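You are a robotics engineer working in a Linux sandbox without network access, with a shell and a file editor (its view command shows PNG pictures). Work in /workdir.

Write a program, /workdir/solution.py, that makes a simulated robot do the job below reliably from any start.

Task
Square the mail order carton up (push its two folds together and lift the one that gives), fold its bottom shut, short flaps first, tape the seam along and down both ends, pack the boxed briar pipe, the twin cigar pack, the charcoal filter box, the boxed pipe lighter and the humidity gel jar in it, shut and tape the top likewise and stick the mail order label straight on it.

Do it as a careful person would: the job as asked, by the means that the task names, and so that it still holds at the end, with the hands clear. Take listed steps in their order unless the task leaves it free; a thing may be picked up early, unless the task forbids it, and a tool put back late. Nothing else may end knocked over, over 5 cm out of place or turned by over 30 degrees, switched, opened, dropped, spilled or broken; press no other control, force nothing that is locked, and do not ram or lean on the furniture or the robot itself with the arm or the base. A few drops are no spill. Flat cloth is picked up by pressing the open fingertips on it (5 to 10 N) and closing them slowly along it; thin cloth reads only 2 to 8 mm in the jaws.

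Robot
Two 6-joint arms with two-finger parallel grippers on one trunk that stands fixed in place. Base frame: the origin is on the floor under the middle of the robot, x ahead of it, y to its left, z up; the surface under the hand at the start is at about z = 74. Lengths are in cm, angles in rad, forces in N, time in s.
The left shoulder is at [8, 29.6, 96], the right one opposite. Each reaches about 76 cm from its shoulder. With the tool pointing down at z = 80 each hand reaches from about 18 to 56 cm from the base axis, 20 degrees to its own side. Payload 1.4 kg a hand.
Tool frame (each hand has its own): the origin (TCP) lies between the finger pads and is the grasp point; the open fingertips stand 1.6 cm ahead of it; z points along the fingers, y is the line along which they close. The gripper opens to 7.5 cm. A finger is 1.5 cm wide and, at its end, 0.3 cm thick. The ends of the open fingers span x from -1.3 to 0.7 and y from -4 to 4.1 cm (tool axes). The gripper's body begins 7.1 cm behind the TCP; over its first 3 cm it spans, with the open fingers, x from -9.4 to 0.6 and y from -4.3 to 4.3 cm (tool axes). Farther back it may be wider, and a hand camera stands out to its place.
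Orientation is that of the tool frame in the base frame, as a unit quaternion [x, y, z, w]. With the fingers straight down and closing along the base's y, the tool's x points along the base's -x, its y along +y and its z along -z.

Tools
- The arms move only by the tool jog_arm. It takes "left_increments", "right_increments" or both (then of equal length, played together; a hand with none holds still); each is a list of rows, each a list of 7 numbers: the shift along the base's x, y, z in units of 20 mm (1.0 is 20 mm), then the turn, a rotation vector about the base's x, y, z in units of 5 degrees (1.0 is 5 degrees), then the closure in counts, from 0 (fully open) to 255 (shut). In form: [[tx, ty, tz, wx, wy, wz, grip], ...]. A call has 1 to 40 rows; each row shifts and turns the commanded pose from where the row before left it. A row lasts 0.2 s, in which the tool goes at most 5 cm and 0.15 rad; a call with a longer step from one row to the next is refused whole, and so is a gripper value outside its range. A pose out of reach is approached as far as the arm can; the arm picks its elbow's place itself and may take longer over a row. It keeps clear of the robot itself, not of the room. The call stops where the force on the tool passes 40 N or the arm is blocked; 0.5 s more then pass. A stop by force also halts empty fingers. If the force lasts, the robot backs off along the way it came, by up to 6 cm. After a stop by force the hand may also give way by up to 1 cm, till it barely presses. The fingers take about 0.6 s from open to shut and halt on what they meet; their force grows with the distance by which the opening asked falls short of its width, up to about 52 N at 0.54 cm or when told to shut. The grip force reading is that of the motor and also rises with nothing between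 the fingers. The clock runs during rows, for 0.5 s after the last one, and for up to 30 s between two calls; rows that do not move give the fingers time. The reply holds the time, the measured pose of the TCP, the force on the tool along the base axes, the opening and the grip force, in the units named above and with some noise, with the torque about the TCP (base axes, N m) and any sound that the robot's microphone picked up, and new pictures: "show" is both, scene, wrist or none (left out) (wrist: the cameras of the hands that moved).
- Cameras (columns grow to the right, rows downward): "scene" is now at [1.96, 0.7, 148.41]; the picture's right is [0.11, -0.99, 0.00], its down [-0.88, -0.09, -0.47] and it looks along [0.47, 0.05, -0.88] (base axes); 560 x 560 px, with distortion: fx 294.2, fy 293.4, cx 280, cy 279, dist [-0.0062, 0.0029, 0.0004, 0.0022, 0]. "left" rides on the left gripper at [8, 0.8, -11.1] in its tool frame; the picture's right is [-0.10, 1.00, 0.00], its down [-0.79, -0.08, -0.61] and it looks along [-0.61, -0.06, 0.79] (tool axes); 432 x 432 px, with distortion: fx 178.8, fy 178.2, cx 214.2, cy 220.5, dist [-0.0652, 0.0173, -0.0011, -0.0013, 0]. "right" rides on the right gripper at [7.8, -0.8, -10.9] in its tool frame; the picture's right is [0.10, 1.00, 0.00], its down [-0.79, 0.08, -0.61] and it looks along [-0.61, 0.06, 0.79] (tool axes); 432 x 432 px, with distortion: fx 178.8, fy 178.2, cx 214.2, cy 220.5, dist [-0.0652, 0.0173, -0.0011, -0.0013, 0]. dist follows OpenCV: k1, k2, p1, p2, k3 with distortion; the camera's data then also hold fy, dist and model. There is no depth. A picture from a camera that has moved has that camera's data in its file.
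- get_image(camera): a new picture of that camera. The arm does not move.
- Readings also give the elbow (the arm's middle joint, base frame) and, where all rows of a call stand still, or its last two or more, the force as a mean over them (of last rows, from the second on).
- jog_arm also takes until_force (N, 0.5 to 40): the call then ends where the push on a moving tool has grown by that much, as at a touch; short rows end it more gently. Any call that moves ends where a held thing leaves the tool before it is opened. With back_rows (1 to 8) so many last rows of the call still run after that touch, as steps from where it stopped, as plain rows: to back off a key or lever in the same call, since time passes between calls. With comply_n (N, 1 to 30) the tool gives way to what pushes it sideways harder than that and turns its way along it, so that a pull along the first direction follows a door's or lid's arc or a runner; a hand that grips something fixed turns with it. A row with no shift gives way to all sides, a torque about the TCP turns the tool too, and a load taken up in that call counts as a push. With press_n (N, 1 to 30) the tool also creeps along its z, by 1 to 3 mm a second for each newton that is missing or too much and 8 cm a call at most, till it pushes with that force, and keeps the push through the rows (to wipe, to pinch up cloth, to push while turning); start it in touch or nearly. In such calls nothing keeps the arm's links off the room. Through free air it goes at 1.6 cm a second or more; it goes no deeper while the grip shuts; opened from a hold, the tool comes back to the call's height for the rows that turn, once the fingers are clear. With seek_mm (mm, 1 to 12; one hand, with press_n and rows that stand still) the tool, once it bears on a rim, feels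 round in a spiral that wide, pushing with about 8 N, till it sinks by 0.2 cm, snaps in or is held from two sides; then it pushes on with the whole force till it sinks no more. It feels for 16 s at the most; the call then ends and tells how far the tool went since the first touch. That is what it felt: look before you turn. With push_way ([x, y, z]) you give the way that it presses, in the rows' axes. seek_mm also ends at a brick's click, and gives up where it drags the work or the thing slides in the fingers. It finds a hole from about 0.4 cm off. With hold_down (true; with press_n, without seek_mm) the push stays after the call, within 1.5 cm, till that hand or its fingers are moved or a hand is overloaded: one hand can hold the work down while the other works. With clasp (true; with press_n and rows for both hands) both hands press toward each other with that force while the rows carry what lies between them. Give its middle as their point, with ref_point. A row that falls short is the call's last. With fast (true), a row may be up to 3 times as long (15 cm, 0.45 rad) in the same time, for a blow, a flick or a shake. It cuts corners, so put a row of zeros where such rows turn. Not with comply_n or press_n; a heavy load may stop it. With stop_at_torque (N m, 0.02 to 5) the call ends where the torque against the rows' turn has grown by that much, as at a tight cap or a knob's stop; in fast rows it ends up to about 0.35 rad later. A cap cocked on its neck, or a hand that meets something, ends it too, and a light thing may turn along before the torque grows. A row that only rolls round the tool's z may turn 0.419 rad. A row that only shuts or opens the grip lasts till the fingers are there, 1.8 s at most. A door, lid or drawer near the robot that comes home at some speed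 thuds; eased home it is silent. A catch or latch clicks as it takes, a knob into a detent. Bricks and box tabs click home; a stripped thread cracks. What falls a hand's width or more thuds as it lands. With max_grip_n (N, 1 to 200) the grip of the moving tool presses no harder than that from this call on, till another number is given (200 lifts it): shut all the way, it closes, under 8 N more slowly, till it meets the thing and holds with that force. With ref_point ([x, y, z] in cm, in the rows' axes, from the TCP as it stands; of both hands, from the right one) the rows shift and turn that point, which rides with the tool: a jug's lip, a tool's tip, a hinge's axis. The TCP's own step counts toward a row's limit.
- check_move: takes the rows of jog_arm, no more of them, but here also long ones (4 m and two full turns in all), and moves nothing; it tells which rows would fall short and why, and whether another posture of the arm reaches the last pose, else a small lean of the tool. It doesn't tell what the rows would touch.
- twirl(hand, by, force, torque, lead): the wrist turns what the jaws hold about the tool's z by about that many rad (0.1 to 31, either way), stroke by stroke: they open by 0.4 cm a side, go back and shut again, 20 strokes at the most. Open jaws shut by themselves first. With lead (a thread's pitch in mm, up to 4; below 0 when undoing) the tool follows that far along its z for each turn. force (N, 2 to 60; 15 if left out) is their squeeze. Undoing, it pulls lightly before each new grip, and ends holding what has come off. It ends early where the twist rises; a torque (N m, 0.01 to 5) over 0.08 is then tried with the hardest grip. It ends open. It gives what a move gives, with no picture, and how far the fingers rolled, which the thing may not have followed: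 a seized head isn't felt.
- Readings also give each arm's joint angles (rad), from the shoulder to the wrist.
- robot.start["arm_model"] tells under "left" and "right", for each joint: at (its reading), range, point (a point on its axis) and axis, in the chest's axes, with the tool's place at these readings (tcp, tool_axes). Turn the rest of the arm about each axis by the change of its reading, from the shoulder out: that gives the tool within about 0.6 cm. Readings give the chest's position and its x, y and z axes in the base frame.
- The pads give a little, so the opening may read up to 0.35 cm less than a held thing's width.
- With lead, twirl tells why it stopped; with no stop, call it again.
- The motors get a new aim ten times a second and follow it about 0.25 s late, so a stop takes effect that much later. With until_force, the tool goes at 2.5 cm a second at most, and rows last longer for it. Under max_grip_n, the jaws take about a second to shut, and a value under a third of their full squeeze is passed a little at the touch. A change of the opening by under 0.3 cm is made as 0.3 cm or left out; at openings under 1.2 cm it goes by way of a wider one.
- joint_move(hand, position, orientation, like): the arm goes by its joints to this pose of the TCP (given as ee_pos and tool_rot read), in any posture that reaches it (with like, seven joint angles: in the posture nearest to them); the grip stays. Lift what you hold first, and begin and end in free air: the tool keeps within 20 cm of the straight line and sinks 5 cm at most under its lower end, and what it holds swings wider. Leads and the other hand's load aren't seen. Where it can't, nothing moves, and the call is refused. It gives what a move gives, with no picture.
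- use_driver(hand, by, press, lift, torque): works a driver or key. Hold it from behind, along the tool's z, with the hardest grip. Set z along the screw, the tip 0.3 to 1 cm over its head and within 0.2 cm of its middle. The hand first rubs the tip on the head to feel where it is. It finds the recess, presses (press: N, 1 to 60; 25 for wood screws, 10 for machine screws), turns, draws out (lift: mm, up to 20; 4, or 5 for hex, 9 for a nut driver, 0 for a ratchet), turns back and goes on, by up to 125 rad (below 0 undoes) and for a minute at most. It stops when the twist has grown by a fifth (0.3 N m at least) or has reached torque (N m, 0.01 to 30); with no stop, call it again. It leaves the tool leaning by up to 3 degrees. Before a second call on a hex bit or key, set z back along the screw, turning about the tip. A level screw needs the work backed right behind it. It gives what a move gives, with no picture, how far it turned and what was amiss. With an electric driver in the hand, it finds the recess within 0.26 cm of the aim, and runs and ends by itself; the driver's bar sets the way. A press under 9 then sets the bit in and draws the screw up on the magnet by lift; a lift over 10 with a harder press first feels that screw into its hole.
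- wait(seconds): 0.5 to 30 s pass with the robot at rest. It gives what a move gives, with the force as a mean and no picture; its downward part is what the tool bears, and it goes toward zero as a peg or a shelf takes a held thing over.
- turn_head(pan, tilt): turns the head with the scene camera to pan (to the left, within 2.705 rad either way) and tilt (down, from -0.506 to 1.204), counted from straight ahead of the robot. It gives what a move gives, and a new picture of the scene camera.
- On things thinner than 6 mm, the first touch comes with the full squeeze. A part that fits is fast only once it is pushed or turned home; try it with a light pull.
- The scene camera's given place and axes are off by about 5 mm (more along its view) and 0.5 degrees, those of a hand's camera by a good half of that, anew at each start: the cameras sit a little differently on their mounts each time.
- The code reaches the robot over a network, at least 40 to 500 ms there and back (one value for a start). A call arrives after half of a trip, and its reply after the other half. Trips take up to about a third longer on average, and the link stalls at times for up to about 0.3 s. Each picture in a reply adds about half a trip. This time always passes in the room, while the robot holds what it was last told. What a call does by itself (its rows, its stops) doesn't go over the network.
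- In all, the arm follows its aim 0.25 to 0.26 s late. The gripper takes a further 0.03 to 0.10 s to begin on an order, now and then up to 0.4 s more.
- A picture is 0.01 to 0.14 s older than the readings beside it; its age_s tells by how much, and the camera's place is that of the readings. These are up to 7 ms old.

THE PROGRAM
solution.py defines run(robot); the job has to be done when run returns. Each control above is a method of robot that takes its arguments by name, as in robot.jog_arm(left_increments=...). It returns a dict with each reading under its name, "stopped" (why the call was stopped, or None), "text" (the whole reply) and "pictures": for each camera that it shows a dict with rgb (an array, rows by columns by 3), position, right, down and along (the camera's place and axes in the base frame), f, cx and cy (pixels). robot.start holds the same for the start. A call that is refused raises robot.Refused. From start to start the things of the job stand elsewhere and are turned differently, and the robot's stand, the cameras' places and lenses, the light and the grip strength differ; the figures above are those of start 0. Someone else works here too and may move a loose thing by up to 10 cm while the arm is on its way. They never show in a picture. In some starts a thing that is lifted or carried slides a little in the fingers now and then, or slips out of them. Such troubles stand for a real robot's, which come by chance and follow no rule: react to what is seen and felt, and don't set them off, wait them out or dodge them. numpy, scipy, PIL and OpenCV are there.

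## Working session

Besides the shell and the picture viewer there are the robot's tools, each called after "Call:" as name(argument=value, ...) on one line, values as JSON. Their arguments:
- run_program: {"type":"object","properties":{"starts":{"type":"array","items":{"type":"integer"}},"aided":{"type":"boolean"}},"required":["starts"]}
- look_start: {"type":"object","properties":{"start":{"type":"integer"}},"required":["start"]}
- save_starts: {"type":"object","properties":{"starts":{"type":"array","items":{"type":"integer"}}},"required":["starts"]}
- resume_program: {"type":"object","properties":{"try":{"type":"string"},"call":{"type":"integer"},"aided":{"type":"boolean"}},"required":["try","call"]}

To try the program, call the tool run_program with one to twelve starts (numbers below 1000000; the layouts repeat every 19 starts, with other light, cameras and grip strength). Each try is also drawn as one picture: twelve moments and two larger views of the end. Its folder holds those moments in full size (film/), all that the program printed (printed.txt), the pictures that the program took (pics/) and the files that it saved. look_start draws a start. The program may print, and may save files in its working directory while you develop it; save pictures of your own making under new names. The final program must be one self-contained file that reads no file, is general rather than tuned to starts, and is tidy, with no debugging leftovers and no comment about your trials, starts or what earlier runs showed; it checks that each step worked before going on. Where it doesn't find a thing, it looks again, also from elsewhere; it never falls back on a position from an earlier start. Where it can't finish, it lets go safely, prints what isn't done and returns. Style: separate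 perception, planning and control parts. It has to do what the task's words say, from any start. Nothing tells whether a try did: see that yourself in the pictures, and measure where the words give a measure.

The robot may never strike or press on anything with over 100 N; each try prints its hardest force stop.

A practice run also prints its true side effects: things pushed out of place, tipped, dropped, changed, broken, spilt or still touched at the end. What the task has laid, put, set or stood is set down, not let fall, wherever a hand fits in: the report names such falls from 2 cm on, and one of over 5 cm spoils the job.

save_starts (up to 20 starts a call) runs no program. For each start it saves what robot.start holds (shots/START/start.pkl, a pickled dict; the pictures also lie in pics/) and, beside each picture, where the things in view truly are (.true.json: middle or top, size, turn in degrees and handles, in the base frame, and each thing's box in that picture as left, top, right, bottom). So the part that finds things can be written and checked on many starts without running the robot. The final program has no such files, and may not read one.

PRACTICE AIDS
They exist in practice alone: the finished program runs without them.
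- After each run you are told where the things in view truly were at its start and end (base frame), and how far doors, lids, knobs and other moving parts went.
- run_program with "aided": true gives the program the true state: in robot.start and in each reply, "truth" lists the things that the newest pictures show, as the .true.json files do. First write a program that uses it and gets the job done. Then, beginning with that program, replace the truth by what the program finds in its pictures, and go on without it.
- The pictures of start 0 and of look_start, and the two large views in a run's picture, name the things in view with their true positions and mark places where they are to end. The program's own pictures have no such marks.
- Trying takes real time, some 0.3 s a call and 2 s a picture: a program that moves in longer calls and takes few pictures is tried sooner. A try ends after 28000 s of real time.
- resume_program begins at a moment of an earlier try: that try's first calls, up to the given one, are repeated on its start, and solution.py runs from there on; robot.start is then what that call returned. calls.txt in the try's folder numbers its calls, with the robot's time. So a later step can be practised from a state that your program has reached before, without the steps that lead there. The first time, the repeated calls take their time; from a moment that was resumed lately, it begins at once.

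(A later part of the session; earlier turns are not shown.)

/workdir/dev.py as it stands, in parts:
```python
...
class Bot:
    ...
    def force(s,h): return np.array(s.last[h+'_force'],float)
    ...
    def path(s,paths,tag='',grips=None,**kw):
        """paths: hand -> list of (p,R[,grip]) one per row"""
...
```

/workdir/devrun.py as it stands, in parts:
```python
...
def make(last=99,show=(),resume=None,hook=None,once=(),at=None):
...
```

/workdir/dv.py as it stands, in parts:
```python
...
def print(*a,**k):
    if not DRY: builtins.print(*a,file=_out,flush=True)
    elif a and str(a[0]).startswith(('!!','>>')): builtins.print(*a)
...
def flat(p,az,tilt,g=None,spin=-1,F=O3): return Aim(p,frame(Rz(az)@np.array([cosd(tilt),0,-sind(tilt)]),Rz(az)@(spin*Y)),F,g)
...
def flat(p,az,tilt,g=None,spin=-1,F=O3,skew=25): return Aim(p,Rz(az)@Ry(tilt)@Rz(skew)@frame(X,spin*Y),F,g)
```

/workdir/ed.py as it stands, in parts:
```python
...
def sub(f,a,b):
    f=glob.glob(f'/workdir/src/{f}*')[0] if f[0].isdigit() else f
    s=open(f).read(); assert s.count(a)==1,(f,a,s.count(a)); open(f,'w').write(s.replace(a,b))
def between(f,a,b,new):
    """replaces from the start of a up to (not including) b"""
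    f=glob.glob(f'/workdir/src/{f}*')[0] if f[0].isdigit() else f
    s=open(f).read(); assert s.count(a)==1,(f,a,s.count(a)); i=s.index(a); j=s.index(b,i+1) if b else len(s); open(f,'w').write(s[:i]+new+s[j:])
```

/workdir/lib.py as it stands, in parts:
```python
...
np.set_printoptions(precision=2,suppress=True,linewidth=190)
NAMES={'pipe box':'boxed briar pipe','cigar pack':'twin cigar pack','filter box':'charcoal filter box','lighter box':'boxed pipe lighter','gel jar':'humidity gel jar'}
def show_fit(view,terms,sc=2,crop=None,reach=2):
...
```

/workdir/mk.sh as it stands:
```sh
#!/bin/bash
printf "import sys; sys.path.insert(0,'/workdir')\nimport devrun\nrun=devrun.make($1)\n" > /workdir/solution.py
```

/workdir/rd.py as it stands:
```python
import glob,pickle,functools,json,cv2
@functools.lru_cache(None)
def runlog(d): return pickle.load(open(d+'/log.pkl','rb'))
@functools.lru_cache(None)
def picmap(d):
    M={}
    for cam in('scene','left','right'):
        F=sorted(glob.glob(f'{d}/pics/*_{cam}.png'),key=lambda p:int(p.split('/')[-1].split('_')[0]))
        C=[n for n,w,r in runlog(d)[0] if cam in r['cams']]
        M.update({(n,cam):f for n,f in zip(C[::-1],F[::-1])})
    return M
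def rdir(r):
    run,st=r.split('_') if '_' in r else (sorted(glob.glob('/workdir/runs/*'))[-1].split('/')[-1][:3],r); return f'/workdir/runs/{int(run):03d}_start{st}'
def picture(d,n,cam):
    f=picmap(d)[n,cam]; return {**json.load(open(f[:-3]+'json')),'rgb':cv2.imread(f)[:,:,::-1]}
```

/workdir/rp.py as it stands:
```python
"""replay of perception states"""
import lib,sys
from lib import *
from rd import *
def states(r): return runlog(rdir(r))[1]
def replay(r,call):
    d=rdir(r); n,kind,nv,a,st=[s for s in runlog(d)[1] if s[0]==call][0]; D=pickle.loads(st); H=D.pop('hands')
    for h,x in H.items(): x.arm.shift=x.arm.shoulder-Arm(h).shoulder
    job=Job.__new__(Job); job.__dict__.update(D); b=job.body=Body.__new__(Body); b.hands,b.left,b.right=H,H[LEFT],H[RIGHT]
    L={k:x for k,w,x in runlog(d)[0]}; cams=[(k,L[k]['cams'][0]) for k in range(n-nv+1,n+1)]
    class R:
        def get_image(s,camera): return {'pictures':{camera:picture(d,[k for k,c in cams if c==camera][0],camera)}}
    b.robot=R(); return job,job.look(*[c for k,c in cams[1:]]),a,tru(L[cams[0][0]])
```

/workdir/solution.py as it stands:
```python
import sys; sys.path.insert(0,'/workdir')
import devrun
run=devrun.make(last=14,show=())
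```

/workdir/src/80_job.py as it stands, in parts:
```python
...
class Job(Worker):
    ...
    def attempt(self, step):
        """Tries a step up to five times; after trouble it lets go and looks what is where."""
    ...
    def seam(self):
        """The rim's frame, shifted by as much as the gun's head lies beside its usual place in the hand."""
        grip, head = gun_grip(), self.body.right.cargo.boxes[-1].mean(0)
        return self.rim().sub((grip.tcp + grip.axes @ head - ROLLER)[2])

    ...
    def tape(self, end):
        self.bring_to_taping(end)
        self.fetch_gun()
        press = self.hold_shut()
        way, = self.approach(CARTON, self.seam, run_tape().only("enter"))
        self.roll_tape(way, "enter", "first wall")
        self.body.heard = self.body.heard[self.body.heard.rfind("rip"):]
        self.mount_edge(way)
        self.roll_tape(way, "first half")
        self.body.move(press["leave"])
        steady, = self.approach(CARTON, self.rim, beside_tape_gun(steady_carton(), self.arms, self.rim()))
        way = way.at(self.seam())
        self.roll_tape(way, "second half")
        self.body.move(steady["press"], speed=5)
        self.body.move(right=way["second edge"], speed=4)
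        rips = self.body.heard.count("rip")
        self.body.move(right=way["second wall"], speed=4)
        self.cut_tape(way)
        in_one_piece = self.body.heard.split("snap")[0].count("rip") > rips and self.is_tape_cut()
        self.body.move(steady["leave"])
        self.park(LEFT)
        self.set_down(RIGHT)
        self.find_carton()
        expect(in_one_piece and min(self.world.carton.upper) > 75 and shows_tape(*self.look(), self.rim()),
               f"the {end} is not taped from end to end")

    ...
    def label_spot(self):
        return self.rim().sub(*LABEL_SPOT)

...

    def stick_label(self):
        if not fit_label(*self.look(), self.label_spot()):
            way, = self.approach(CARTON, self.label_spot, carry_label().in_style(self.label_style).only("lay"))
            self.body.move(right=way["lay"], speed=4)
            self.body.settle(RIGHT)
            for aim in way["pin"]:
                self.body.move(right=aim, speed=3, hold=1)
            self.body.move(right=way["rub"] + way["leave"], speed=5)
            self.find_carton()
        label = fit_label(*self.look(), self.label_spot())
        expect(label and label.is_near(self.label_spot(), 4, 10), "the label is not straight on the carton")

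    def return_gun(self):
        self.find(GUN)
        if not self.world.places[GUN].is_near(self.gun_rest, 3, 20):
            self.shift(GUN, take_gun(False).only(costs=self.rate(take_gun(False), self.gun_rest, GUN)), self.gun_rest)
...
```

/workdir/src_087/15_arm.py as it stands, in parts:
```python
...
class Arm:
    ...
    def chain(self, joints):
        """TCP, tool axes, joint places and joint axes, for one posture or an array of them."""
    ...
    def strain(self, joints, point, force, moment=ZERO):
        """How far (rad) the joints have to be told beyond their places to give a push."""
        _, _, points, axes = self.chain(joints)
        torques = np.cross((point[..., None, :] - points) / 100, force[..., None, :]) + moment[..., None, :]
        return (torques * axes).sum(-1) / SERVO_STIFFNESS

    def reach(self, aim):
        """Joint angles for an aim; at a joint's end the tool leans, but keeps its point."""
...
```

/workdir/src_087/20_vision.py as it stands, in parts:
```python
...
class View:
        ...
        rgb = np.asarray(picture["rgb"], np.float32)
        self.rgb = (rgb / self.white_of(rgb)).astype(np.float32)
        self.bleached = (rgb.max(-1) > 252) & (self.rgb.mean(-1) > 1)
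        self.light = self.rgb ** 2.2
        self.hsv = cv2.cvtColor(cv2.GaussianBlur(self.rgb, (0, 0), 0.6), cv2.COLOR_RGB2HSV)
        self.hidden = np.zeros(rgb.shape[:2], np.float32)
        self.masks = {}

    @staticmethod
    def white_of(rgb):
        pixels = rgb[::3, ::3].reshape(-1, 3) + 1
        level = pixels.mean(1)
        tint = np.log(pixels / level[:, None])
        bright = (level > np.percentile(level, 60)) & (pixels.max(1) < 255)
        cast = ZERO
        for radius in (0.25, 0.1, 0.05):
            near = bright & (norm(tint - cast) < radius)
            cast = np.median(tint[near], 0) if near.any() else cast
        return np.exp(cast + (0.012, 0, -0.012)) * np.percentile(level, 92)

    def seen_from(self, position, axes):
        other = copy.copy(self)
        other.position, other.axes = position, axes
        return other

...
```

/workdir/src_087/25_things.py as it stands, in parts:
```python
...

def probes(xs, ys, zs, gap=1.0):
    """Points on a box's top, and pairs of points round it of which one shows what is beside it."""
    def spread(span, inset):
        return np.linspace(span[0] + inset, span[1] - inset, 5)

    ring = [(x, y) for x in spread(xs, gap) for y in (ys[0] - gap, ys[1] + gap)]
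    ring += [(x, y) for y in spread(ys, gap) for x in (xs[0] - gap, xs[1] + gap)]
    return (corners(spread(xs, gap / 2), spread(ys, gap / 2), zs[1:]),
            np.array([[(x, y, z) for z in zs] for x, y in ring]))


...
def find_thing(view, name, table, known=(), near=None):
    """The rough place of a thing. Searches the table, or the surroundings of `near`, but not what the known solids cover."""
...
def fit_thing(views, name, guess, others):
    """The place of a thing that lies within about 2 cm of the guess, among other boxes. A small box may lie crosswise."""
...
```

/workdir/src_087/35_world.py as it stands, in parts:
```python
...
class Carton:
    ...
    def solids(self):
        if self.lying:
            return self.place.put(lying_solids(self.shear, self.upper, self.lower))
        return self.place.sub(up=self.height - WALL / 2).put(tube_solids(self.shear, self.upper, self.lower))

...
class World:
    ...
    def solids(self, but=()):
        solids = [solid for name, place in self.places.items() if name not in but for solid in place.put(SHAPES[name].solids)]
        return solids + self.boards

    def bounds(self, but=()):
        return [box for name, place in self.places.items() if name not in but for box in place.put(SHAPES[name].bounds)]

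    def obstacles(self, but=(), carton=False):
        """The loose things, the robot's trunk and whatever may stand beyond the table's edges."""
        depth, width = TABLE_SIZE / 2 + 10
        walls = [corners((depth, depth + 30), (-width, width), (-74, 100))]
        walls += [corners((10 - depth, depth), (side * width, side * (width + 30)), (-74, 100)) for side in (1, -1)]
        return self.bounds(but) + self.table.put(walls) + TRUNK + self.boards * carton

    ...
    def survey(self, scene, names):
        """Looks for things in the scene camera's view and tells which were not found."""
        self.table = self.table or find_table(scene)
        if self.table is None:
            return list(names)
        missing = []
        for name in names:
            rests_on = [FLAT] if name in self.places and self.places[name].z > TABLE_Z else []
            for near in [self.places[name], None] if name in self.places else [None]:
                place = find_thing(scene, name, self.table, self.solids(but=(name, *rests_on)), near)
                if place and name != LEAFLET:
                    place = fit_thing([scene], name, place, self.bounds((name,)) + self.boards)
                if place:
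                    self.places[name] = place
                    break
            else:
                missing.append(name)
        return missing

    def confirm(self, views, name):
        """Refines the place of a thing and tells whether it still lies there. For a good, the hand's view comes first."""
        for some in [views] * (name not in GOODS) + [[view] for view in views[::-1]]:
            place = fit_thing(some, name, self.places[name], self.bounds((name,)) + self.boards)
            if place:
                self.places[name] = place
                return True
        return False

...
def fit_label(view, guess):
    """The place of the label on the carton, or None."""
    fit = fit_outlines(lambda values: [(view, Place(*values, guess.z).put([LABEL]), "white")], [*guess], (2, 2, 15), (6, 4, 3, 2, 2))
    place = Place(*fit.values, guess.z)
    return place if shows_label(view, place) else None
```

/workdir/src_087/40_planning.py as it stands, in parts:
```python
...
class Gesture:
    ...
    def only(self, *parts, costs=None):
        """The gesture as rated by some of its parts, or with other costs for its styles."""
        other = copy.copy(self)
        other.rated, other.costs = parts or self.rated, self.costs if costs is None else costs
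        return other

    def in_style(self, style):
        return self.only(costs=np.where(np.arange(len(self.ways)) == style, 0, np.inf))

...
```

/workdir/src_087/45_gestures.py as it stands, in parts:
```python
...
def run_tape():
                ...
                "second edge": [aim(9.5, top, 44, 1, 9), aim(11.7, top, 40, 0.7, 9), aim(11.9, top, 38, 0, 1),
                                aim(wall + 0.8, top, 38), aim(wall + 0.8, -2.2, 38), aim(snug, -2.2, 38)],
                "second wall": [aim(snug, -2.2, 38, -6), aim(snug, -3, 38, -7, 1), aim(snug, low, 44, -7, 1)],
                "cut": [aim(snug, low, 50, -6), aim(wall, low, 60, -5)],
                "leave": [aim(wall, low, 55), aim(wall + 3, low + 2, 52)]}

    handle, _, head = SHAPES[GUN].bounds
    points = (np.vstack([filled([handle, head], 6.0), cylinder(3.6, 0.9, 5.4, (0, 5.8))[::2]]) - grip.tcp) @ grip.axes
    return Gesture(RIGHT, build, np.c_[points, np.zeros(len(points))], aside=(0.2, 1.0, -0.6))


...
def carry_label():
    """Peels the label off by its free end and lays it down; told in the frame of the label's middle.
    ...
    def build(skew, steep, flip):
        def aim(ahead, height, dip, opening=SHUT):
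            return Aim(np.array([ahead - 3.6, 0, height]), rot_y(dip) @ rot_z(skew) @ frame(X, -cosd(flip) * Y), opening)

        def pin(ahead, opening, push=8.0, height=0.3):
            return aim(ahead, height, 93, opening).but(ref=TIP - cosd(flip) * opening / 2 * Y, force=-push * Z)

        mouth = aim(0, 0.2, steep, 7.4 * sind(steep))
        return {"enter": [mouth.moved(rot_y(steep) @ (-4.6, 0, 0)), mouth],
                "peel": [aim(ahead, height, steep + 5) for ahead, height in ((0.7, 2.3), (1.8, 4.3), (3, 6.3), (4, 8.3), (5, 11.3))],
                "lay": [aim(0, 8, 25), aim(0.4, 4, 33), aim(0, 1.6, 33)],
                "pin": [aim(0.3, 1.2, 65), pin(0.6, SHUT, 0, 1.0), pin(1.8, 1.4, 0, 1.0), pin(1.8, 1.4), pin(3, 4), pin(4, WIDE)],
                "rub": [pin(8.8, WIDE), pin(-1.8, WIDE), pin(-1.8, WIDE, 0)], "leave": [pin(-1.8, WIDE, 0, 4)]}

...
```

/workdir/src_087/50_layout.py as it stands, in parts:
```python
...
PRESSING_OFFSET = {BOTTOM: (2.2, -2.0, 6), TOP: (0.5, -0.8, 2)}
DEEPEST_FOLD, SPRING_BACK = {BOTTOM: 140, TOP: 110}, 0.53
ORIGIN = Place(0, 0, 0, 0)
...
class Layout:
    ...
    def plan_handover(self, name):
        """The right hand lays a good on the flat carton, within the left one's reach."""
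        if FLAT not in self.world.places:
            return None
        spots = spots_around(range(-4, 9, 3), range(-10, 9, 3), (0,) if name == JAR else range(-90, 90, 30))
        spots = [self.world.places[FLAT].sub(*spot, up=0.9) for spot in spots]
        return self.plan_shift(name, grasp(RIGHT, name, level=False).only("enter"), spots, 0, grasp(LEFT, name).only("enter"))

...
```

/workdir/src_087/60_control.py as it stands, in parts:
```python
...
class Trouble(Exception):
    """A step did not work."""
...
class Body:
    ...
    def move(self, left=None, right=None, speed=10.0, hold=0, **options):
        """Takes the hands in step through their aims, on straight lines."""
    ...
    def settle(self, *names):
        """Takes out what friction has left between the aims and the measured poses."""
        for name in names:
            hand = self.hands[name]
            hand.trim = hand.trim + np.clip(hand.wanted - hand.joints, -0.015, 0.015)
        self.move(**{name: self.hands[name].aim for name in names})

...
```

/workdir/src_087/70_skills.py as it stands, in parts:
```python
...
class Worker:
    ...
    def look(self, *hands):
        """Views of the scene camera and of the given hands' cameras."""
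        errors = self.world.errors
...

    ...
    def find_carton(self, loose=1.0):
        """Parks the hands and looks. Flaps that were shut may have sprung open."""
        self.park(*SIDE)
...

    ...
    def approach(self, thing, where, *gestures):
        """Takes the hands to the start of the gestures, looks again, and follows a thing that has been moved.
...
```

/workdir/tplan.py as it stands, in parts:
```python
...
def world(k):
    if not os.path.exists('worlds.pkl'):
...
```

```bash
cd /workdir && export OMP_NUM_THREADS=1; cat > e.py <<'EOF'
from ed import *
sub('45','aside=(0.2, 1.0, -0.6))','aside=(-0.05, -0.55))')
sub('50','''DEEPEST_FOLD, SPRING_BACK =''','''# The empty carton, which stands on its flaps, gives way sideways as the tape gun nears the seam's end.
SEAM_DRIFT = {BOTTOM: -0.5, TOP: 0.0}
DEEPEST_FOLD, SPRING_BACK =''')
sub('80','way = way.at(self.seam())','way = way.at(self.seam().sub(SEAM_DRIFT[end]))')
sub('35','''    def obstacles(self, but=(), carton=False):''','''    def with_rest(self, name):
        """A thing, and the flat carton if the thing lies on that."""
        return (name, FLAT) if name in self.places and self.places[name].z > TABLE_Z else (name,)

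    def fit(self, views, name, guess):
        return fit_thing(views, name, guess, self.bounds(self.with_rest(name)) + self.boards)

    def obstacles(self, but=(), carton=False):''')
sub('35','''            rests_on = [FLAT] if name in self.places and self.places[name].z > TABLE_Z else []
''','')
sub('35','self.solids(but=(name, *rests_on))','self.solids(but=self.with_rest(name))')
sub('35','place = fit_thing([scene], name, place, self.bounds((name,)) + self.boards)','place = self.fit([scene], name, place)')
sub('35','place = fit_thing(some, name, self.places[name], self.bounds((name,)) + self.boards)','place = self.fit(some, name, self.places[name])')
between('80','    def stick_label(self):','        label = fit_label(*self.look(), self.label_spot())','''    def stick_label(self):
        """Lays the label down, unless it lies on the carton already, and rubs it on."""
        gesture = carry_label().in_style(self.label_style)
        if fit_label(*self.look(), self.label_spot()):
            way, = self.approach(CARTON, self.label_spot, gesture.only("touch"))
            self.body.move(right=way["touch"], speed=3)
        else:
            way, = self.approach(CARTON, self.label_spot, gesture.only("lay"))
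            self.body.move(right=way["lay"], speed=4)
            self.body.settle(RIGHT)
            for aim in way["pin"]:
                self.body.move(right=aim, speed=3, hold=1)
        self.body.move(right=way["rub"] + way["leave"], speed=5)
        self.find_carton()
''')
sub('45','''pin(1.8, 1.4, 0, 1.0), pin(1.8, 1.4), pin(3, 4), pin(4, WIDE)],''','''pin(1.8, 1.4, 0, 1.0), pin(1.8, 1.4, 2), pin(1.8, 1.4),
                        pin(3, 4), pin(4, WIDE)],
                "touch": [pin(4, WIDE, 0, 4), pin(4, WIDE, 0, -0.3), pin(4, WIDE)],''')
EOF
cat ed.py; python3 e.py; grep -n "def stick_label" -A20 src/80_job.py; ls runs/088_start211/ck13* runs/088_start214/ck4* runs/088_start217/ck1_*; cat > t.py <<'EOF'
from rp import *
for call in (78,83,88,103):
    job,views,a,T=replay('088_217',call); W=job.world; print(call,W.confirm(views,a[0]),W.places[a[0]],T['charcoal filter box']['centre'],T['charcoal filter box']['yaw'])
for call in (80,85,90):
    job,views,a,T=replay('088_217',call); W=job.world; print(call,W.survey(views[0],a[0]),W.places[a[0][0]])
job,views,a,T=replay('088_211',566); W=job.world
H=job.body.right; w=carry_label().way(0,job.label_spot())
for aim in w['pin']:
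    q=H.arm.reach(aim); s=H.arm.strain(q,aim.point,aim.force); t,ax,_,_=H.arm.chain(q+s); print((t+ax@aim.ref-aim.point).round(1))
EOF
python3 t.py
```

```text
import glob
def sub(f,a,b):
    f=glob.glob(f'/workdir/src/{f}*')[0] if f[0].isdigit() else f
    s=open(f).read(); assert s.count(a)==1,(f,a,s.count(a)); open(f,'w').write(s.replace(a,b))
def between(f,a,b,new):
    """replaces from the start of a up to (not including) b"""
    f=glob.glob(f'/workdir/src/{f}*')[0] if f[0].isdigit() else f
    s=open(f).read(); assert s.count(a)==1,(f,a,s.count(a)); i=s.index(a); j=s.index(b,i+1) if b else len(s); open(f,'w').write(s[:i]+new+s[j:])
407:    def stick_label(self):
408-        """Lays the label down, unless it lies on the carton already, and rubs it on."""
409-        gesture = carry_label().in_style(self.label_style)
410-        if fit_label(*self.look(), self.label_spot()):
411-            way, = self.approach(CARTON, self.label_spot, gesture.only("touch"))
412-            self.body.move(right=way["touch"], speed=3)
413-        else:
414-            way, = self.approach(CARTON, self.label_spot, gesture.only("lay"))
415-            self.body.move(right=way["lay"], speed=4)
416-            self.body.settle(RIGHT)
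417-            for aim in way["pin"]:
418-                self.body.move(right=aim, speed=3, hold=1)
419-        self.body.move(right=way["rub"] + way["leave"], speed=5)
420-        self.find_carton()
421-        label = fit_label(*self.look(), self.label_spot())
422-        expect(label and label.is_near(self.label_spot(), 4, 10), "the label is not straight on the carton")
423-
424-    def return_gun(self):
425-        self.find(GUN)
426-        if not self.world.places[GUN].is_near(self.gun_rest, 3, 20):
427-            self.shift(GUN, take_gun(False).only(costs=self.rate(take_gun(False), self.gun_rest, GUN)), self.gun_rest)
runs/088_start211/ck13_553.pkl
runs/088_start214/ck4_181.pkl
runs/088_start217/ck1_19.pkl
78 True Place(x=np.float64(36.308084614035245), y=np.float64(-9.756301163426434), yaw=np.float64(48.50345488120777), z=np.float64(74.9)) [36.5, -9.6, 77.1] -133.0
83 False Place(x=np.float64(35.83445642130068), y=np.float64(-8.747555797416176), yaw=np.float64(47.10884011777749), z=np.float64(74.9)) [36.5, -9.6, 77.1] -133.0
88 False Place(x=np.float64(36.857375229293645), y=np.float64(-9.682387400745641), yaw=np.float64(37.16304450524767), z=np.float64(74.0)) [36.5, -9.6, 77.1] -133.0
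103 False Place(x=np.float64(36.857375229293645), y=np.float64(-9.682387400745641), yaw=np.float64(37.16304450524767), z=np.float64(74.0)) [36.5, -9.6, 77.1] -133.0
80 [] Place(x=np.float64(35.83445642130068), y=np.float64(-8.747555797416176), yaw=np.float64(47.10884011777749), z=np.float64(74.9))
85 [] Place(x=np.float64(36.857375229293645), y=np.float64(-9.682387400745641), yaw=np.float64(37.16304450524767), z=np.float64(74.0))
90 ['filter box'] Place(x=np.float64(36.857375229293645), y=np.float64(-9.682387400745641), yaw=np.float64(37.16304450524767), z=np.float64(74.0))
[-0. -0.  0.]
[-0. -0. -0.]
[-0. -0. -0.]
[-0.6 -0.3 -0.9]
[-2.3 -1.4 -3.4]
[-2.6 -1.4 -3.6]
[-2.9 -1.3 -3.7]
```

```bash
cd /workdir && export OMP_NUM_THREADS=1; cat > e.py <<'EOF'
from ed import *
between('35','    def with_rest(self, name):','    def obstacles(self, but','''    @staticmethod
    def with_rest(name, place):
        """A thing, and the flat carton if the place is on that."""
        return (name, FLAT) if place and place.z > TABLE_Z else (name,)

    def fit(self, views, name, guess):
        return fit_thing(views, name, guess, self.bounds(self.with_rest(name, guess)) + self.boards)

''')
between('35','''            for near in [self.places[name], None] if''','                if place and name != LEAFLET','''            areas = [self.places[name], None] if name in self.places else [None]
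            if name in GOODS and FLAT in self.places:
                areas += [on_flat_carton(self.places[FLAT], 0, left) for left in (2, -18)]
            for near in areas:
                place = find_thing(scene, name, self.table, self.solids(but=self.with_rest(name, near)), near)
''')
sub('25','''def probes(xs, ys, zs, gap=1.0):''','''def on_flat_carton(flat, ahead, left, yaw=0.0):
    """A place on top of the flat carton, which thins toward its left fold."""
    return flat.sub(ahead, left, yaw, np.interp(left, (LENGTH / 2 - WIDTH, LENGTH / 2), (1.3, 0.7)))


def probes(xs, ys, zs, gap=1.0):''')
sub('50','spots = [self.world.places[FLAT].sub(*spot, up=0.9) for spot in spots]','spots = [on_flat_carton(self.world.places[FLAT], *spot) for spot in spots]')
EOF
python3 e.py; cat > t.py <<'EOF'
from rp import *
import glob
for call in (78,83,88,103):
    job,views,a,T=replay('088_217',call); W=job.world; W.places[a[0]].z=75.3; print(call,W.confirm(views,a[0]),np.round([*W.places[a[0]]],1))
for call in (80,85,90):
    job,views,a,T=replay('088_217',call); W=job.world; del W.places[a[0][0]]; print(call,W.survey(views[0],a[0]),W.places.get(a[0][0]))
fp=0;N=0
for d in sorted(glob.glob('runs/08[68]_start*')+glob.glob('runs/07[27]_start*')):
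    r=d[5:].replace('start','')
    try:
        n=[s[0] for s in states(r) if s[1]=='survey' and len(s[3][0])>5][-1]
        job,views,a,T=replay(r,n)
    except Exception as e: continue
    W=job.world; W.survey(views[0],a[0]); N+=1
    for name in GOODS:
        for left in (2,-18):
            near=on_flat_carton(W.places[FLAT],0,left)
            p=find_thing(views[0],name,W.table,W.solids(but=(FLAT,)),near)
            if p: print(r,name,'rough',np.round([*p]),bool(W.fit(views,name,p)))
print(N)
EOF
python3 t.py; ./mk.sh "last=13,resume=('088_start211',13)"
```

```text
78 True [36.6 -9.6 47.1]
83 True [ 36.2 -10.   50.6]
88 True [36.6 -9.6 46.8]
103 True [ 36.2 -10.   46.6]
80 [] Place(x=np.float64(35.598455835525726), y=np.float64(-8.757648658771474), yaw=np.float64(47.03491491330167), z=np.float64(75.3))
85 [] Place(x=np.float64(36.619973149884025), y=np.float64(-9.724592664780616), yaw=np.float64(46.48935565593063), z=np.float64(75.07058823529412))
90 [] Place(x=np.float64(35.704631758020966), y=np.float64(-8.779651102748259), yaw=np.float64(46.946338774852244), z=np.float64(75.07058823529412))
072_0 cigar pack rough [ 56.  -4. -85.] False
072_1 cigar pack rough [ 47.  -9. -83.] False
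072_10 cigar pack rough [ 47.   5. -12.] False
072_10 cigar pack rough [ 44. -32.   3.] False
072_11 cigar pack rough [ 51.  -9. -62.] False
072_13 cigar pack rough [53.  6. 83.] False
072_13 cigar pack rough [ 42. -25.   8.] False
072_14 cigar pack rough [36. 13. -3.] False
072_14 cigar pack rough [ 34. -24.  -3.] False
072_5 cigar pack rough [ 65. -27.  49.] False
072_7 cigar pack rough [28. -2. 12.] False
072_8 cigar pack rough [ 54.   2. -87.] False
072_8 cigar pack rough [ 49. -24.  63.] False
072_9 cigar pack rough [ 22.  10. -98.] False
072_9 cigar pack rough [ 46. -20.  67.] False
077_22 cigar pack rough [ 35. -31.  17.] False
077_23 cigar pack rough [ 28.   5. -14.] False
077_25 cigar pack rough [60. -3. 24.] False
077_27 cigar pack rough [42. 15. 78.] False
077_27 cigar pack rough [ 48. -24.  70.] False
077_37 cigar pack rough [ 25. -17. -88.] False
086_23 cigar pack rough [ 29.   6. -13.] False
086_27 cigar pack rough [ 30.  10. -95.] False
086_27 cigar pack rough [ 49. -24.  70.] False
086_40 cigar pack rough [ 42. -36. -10.] False
086_43 cigar pack rough [ 65. -27.  49.] False
086_45 cigar pack rough [30.  1. 19.] False
086_47 cigar pack rough [28. 15. -8.] False
086_48 cigar pack rough [ 52.  -0. -88.] False
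086_48 cigar pack rough [ 50. -28.  70.] False
086_52 cigar pack rough [36. 13. -3.] False
086_52 cigar pack rough [ 34. -24. -10.] False
088_215 cigar pack rough [32. -1. 32.] False
088_217 cigar pack rough [ 30.  10. -95.] False
088_217 cigar pack rough [ 49. -24.  70.] False
088_218 cigar pack rough [28. 14. -8.] False
41
```

Call:
resume_program(try="088_start211", call=553, aided=true)

```text
start 211: the program ran to its end; ended at 1435 s after 26 calls; force stops 0; side effects: none; picture: runs/089_start211/film.png
truly, at the start (base frame, cm): mail order carton middle [47.9, -8.3, 74.2], turned -83.0 degrees; boxed briar pipe middle [69.9, 3.8, 75.9], turned -16.0 degrees; mail order carton inside top [43.5, -8.9, 82.8], turned -83.0 degrees; twin cigar pack middle [54.0, 27.5, 75.3], turned -89.0 degrees; charcoal filter box middle [52.2, 12.1, 75.7], turned -156.0 degrees; boxed pipe lighter middle [38.0, 33.1, 75.4], turned -170.0 degrees; humidity gel jar middle [42.4, 9.7, 75.9], turned 122.0 degrees; mail order label middle [70.1, -32.8, 81.5], turned -85.0 degrees; mail order carton left bottom flap middle [38.5, -5.5, 74.9], turned to 0.0 degrees (shut 90.0, open 0.0); mail order carton back bottom flap middle [40.8, -26.3, 75.2], turned to 0.0 degrees (shut 90.0, open 0.0); mail order carton left wall middle [47.4, -4.3, 74.9], turned to 2.0 degrees (shut 90.0, open 0.0); mail order carton front bottom flap middle [38.6, -9.5, 74.2], turned to 0.0 degrees (shut 90.0, open 0.0); red tape gun middle [56.3, -48.2, 76.9], turned 15.0 degrees; mail order carton left top flap middle [56.3, -3.1, 74.9], turned to 0.0 degrees (shut 90.0, open 0.0); mail order carton back wall middle [50.1, -25.1, 75.2], turned to 178.0 degrees (shut 90.0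, open 0.0); mail order carton front top flap middle [57.2, -7.1, 74.2], turned to 0.0 degrees (shut 90.0, open 0.0)
truly, at the end (base frame, cm): mail order carton middle [53.8, -2.6, 79.2], turned -32.0 degrees; boxed briar pipe middle [50.6, -14.9, 76.6], turned -31.0 degrees; mail order carton inside top [49.2, -9.9, 74.8], turned -32.0 degrees; twin cigar pack middle [54.3, -9.5, 76.0], turned -36.0 degrees; charcoal filter box middle [52.0, -8.9, 79.0], turned 149.0 degrees; boxed pipe lighter middle [49.1, -14.0, 79.8], turned 148.0 degrees; humidity gel jar middle [57.6, -12.5, 79.3], turned 150.0 degrees; mail order label middle [50.7, -6.5, 84.6], turned -122.0 degrees
truly, parts that move: mail order carton left bottom flap turns from 90 (shut) to 0 (open) degrees: 0 at the start, 0 to 136.7 on the way, 89.7 at the end; mail order carton back bottom flap turns from 90 (shut) to 0 (open) degrees: 0 at the start, -6.6 to 90.3 on the way, 90 at the end; mail order carton left wall turns from 90 (shut) to 0 (open) degrees: 2 at the start, 2 to 111.6 on the way, 88.5 at the end; mail order carton front bottom flap turns from 90 (shut) to 0 (open) degrees: 0 at the start, -1.1 to 90.3 on the way, 90 at the end; mail order carton left top flap turns from 90 (shut) to 0 (open) degrees: 0 at the start, -1.9 to 115.8 on the way, 90 at the end; mail order carton back wall turns from 90 (shut) to 0 (open) degrees: 178 at the start, 68.4 to 178 on the way, 91.5 at the end; mail order carton front top flap turns from 90 (shut) to 0 (open) degrees: 0 at the start, -3 to 90.3 on the way, 90.2 at the end; mail order carton back top flap turns from 90 (shut) to 0 (open) degrees: 0 at the start, -1.2 to 90.3 on the way, 90.2 at the end
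```

```bash
cd /workdir && grep -A22 "===== 13" runs/089_start211/out.txt | cut -c1-100; cat > solution.py <<'EOF'
import sys; sys.path.insert(0,'/workdir')
import devrun
from lib import *
def hook(job,P):
    mv=job.body.move; st={'n':0}
    def move(*a,**k):
        mv(*a,**k); r=k.get('right')
        if isinstance(r,Aim) and r.force[2]==-2 and not st['n']: st['n']=1; raise Trouble('injected')
    job.body.move=move
    job.attempt(job.peel_label); job.attempt(job.stick_label); del job.body.move
run=devrun.make(last=12,resume=('088_start211',13),hook=hook)
EOF
```

```text
553 ===== 13 stick the label on
554   plan peel_label399 r 1.2 25 30 0
555 peel_label399/go100 R(0.3,0.1,0.7)w3.72 nb90 fb90 lt90 nt90 ft90  
557   CONFIRM label feeder 1 (70.2,-32.6,3.8) lab(0.1,0.2,-1.2)
558 peel_label400 R(-0.1,0.1,0.1) W88 rt90  
559 peel_label401 R(0.2,-0.1,0.2)  
560 peel_label402 R(0.5,-0.1,1.0)w0.04  
561 peel_label404 R(-0.2,0.0,-0.6)  
564   plan stick_labe414 r 0.0 25 30 0
565 stick_labe414/go100 R(-0.0,-0.0,0.1) lb90  
566   SEE 1 (50.5,-10.6,57.2) s91 [90 90 89 90] err (-0.1,0.1,0.0)0.2 > (-0.1,0.2,0.0)0.3
567 stick_labe415 R(0.0,0.0,0.3)  
568 stick_labe416 R(-0.1,0.1,-0.1)  
569 stick_labe418 R(0.4,-0.1,0.5)  
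570 stick_labe418 R(0.6,-0.1,0.6)  
571 stick_labe418 R(0.1,0.1,0.4)w1.41  
572 stick_labe418 R(-0.5,0.4,0.7)  
573 stick_labe418 R(-0.4,-0.1,-0.1)  
574 stick_labe418 R(-1.3,0.5,-0.1)w3.99  
575 stick_labe418 R(-1.9,1.0,-0.0)w7.49  
576 stick_labe419 R(0.1,-0.1,-0.2)  
578   SEE 1 (49.2,-9.9,58.0) s91 [90 90 89 90] err (1.2,-0.6,0.0)1.3 > (-0.1,0.1,0.0)0.2
579 END ok
```

Call:
resume_program(try="088_start211", call=553, aided=true)

```text
start 211: the program ran to its end; ended at 1450 s after 32 calls; force stops 0; side effects: none; picture: runs/090_start211/film.png
truly, at the start (base frame, cm): mail order carton middle [47.9, -8.3, 74.2], turned -83.0 degrees; boxed briar pipe middle [69.9, 3.8, 75.9], turned -16.0 degrees; mail order carton inside top [43.5, -8.9, 82.8], turned -83.0 degrees; twin cigar pack middle [54.0, 27.5, 75.3], turned -89.0 degrees; charcoal filter box middle [52.2, 12.1, 75.7], turned -156.0 degrees; boxed pipe lighter middle [38.0, 33.1, 75.4], turned -170.0 degrees; humidity gel jar middle [42.4, 9.7, 75.9], turned 122.0 degrees; mail order label middle [70.1, -32.8, 81.5], turned -85.0 degrees; mail order carton left bottom flap middle [38.5, -5.5, 74.9], turned to 0.0 degrees (shut 90.0, open 0.0); mail order carton back bottom flap middle [40.8, -26.3, 75.2], turned to 0.0 degrees (shut 90.0, open 0.0); mail order carton left wall middle [47.4, -4.3, 74.9], turned to 2.0 degrees (shut 90.0, open 0.0); mail order carton front bottom flap middle [38.6, -9.5, 74.2], turned to 0.0 degrees (shut 90.0, open 0.0); red tape gun middle [56.3, -48.2, 76.9], turned 15.0 degrees; mail order carton left top flap middle [56.3, -3.1, 74.9], turned to 0.0 degrees (shut 90.0, open 0.0); mail order carton back wall middle [50.1, -25.1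, 75.2], turned to 178.0 degrees (shut 90.0, open 0.0); mail order carton front top flap middle [57.2, -7.1, 74.2], turned to 0.0 degrees (shut 90.0, open 0.0)
truly, at the end (base frame, cm): mail order carton middle [52.3, -1.7, 79.2], turned -32.0 degrees; mail order label middle [49.3, -5.9, 84.5], turned -122.0 degrees
truly, parts that move: mail order carton left bottom flap turns from 90 (shut) to 0 (open) degrees: 0 at the start, 0 to 0 on the way, 0 at the end; mail order carton back bottom flap turns from 90 (shut) to 0 (open) degrees: 0 at the start, 0 to 90 on the way, 90 at the end; mail order carton left wall turns from 90 (shut) to 0 (open) degrees: 2 at the start, 2 to 88.5 on the way, 88.5 at the end; mail order carton front bottom flap turns from 90 (shut) to 0 (open) degrees: 0 at the start, 0 to 0 on the way, 0 at the end; mail order carton left top flap turns from 90 (shut) to 0 (open) degrees: 0 at the start, 0 to 90 on the way, 89.9 at the end; mail order carton back wall turns from 90 (shut) to 0 (open) degrees: 178 at the start, 91.5 to 178 on the way, 91.5 at the end; mail order carton front top flap turns from 90 (shut) to 0 (open) degrees: 0 at the start, 0 to 90.3 on the way, 90.2 at the end; mail order carton back top flap turns from 90 (shut) to 0 (open) degrees: 90.2 at the start, 90.2 to 90.2 on the way, 90.2 at the end
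```

```bash
cd /workdir && cut -c1-110 runs/090_start211/out.txt | tail -22; ./mk.sh "last=14,show=()"
```

```text
559 peel_label401 R(0.2,-0.1,0.1)  
560 peel_label402 R(0.5,-0.1,0.9)w0.04  
561 peel_label404 R(-0.2,-0.0,-0.7)  
564   plan stick_labe414 r 0.0 25 30 0
566   SEE 1 (50.5,-10.6,57.4) s91 [90 90 89 90] err (-0.1,0.1,0.0)0.2 > (-0.1,0.2,0.0)0.2
567 stick_labe415 R(0.0,0.0,0.3)  
568 stick_labe416 R(-0.0,-0.0,-0.2)  
569 stick_labe418 R(0.4,-0.2,0.6)  
570 stick_labe418 R(0.7,-0.4,0.8)  
571 stick_labe418 R(0.0,-0.1,0.5)w1.41  
572 stick_labe418 R(-0.2,0.4,0.7)  
572 PRINT Trouble: injected.
573 attempt35/let_go232  
574 attempt35/back_off241 R(0.1,0.1,0.1)w3.91  
575 attempt35/back_off243 R(0.0,-0.1,-0.6)  
577   SEE 1 (50.5,-10.6,57.5) s91 [90 90 89 90] err (-0.1,0.1,0.0)0.2 > (-0.2,0.1,0.0)0.2
578   plan stick_labe411 r 0.4 25 30 0
580   SEE 1 (50.4,-10.7,57.3) s91 [90 90 89 90] err (-0.1,0.1,0.0)0.2 > (-0.2,0.1,0.0)0.2
581 stick_labe412 R(-0.3,0.2,-0.1)  
582 stick_labe419 R(0.2,-0.3,-0.3)  
584   SEE 1 (47.8,-9.1,58.4) s91 [90 90 89 90] err (2.6,-1.6,0.0)3.0 > (-0.1,0.1,0.0)0.2
585 END ok
```

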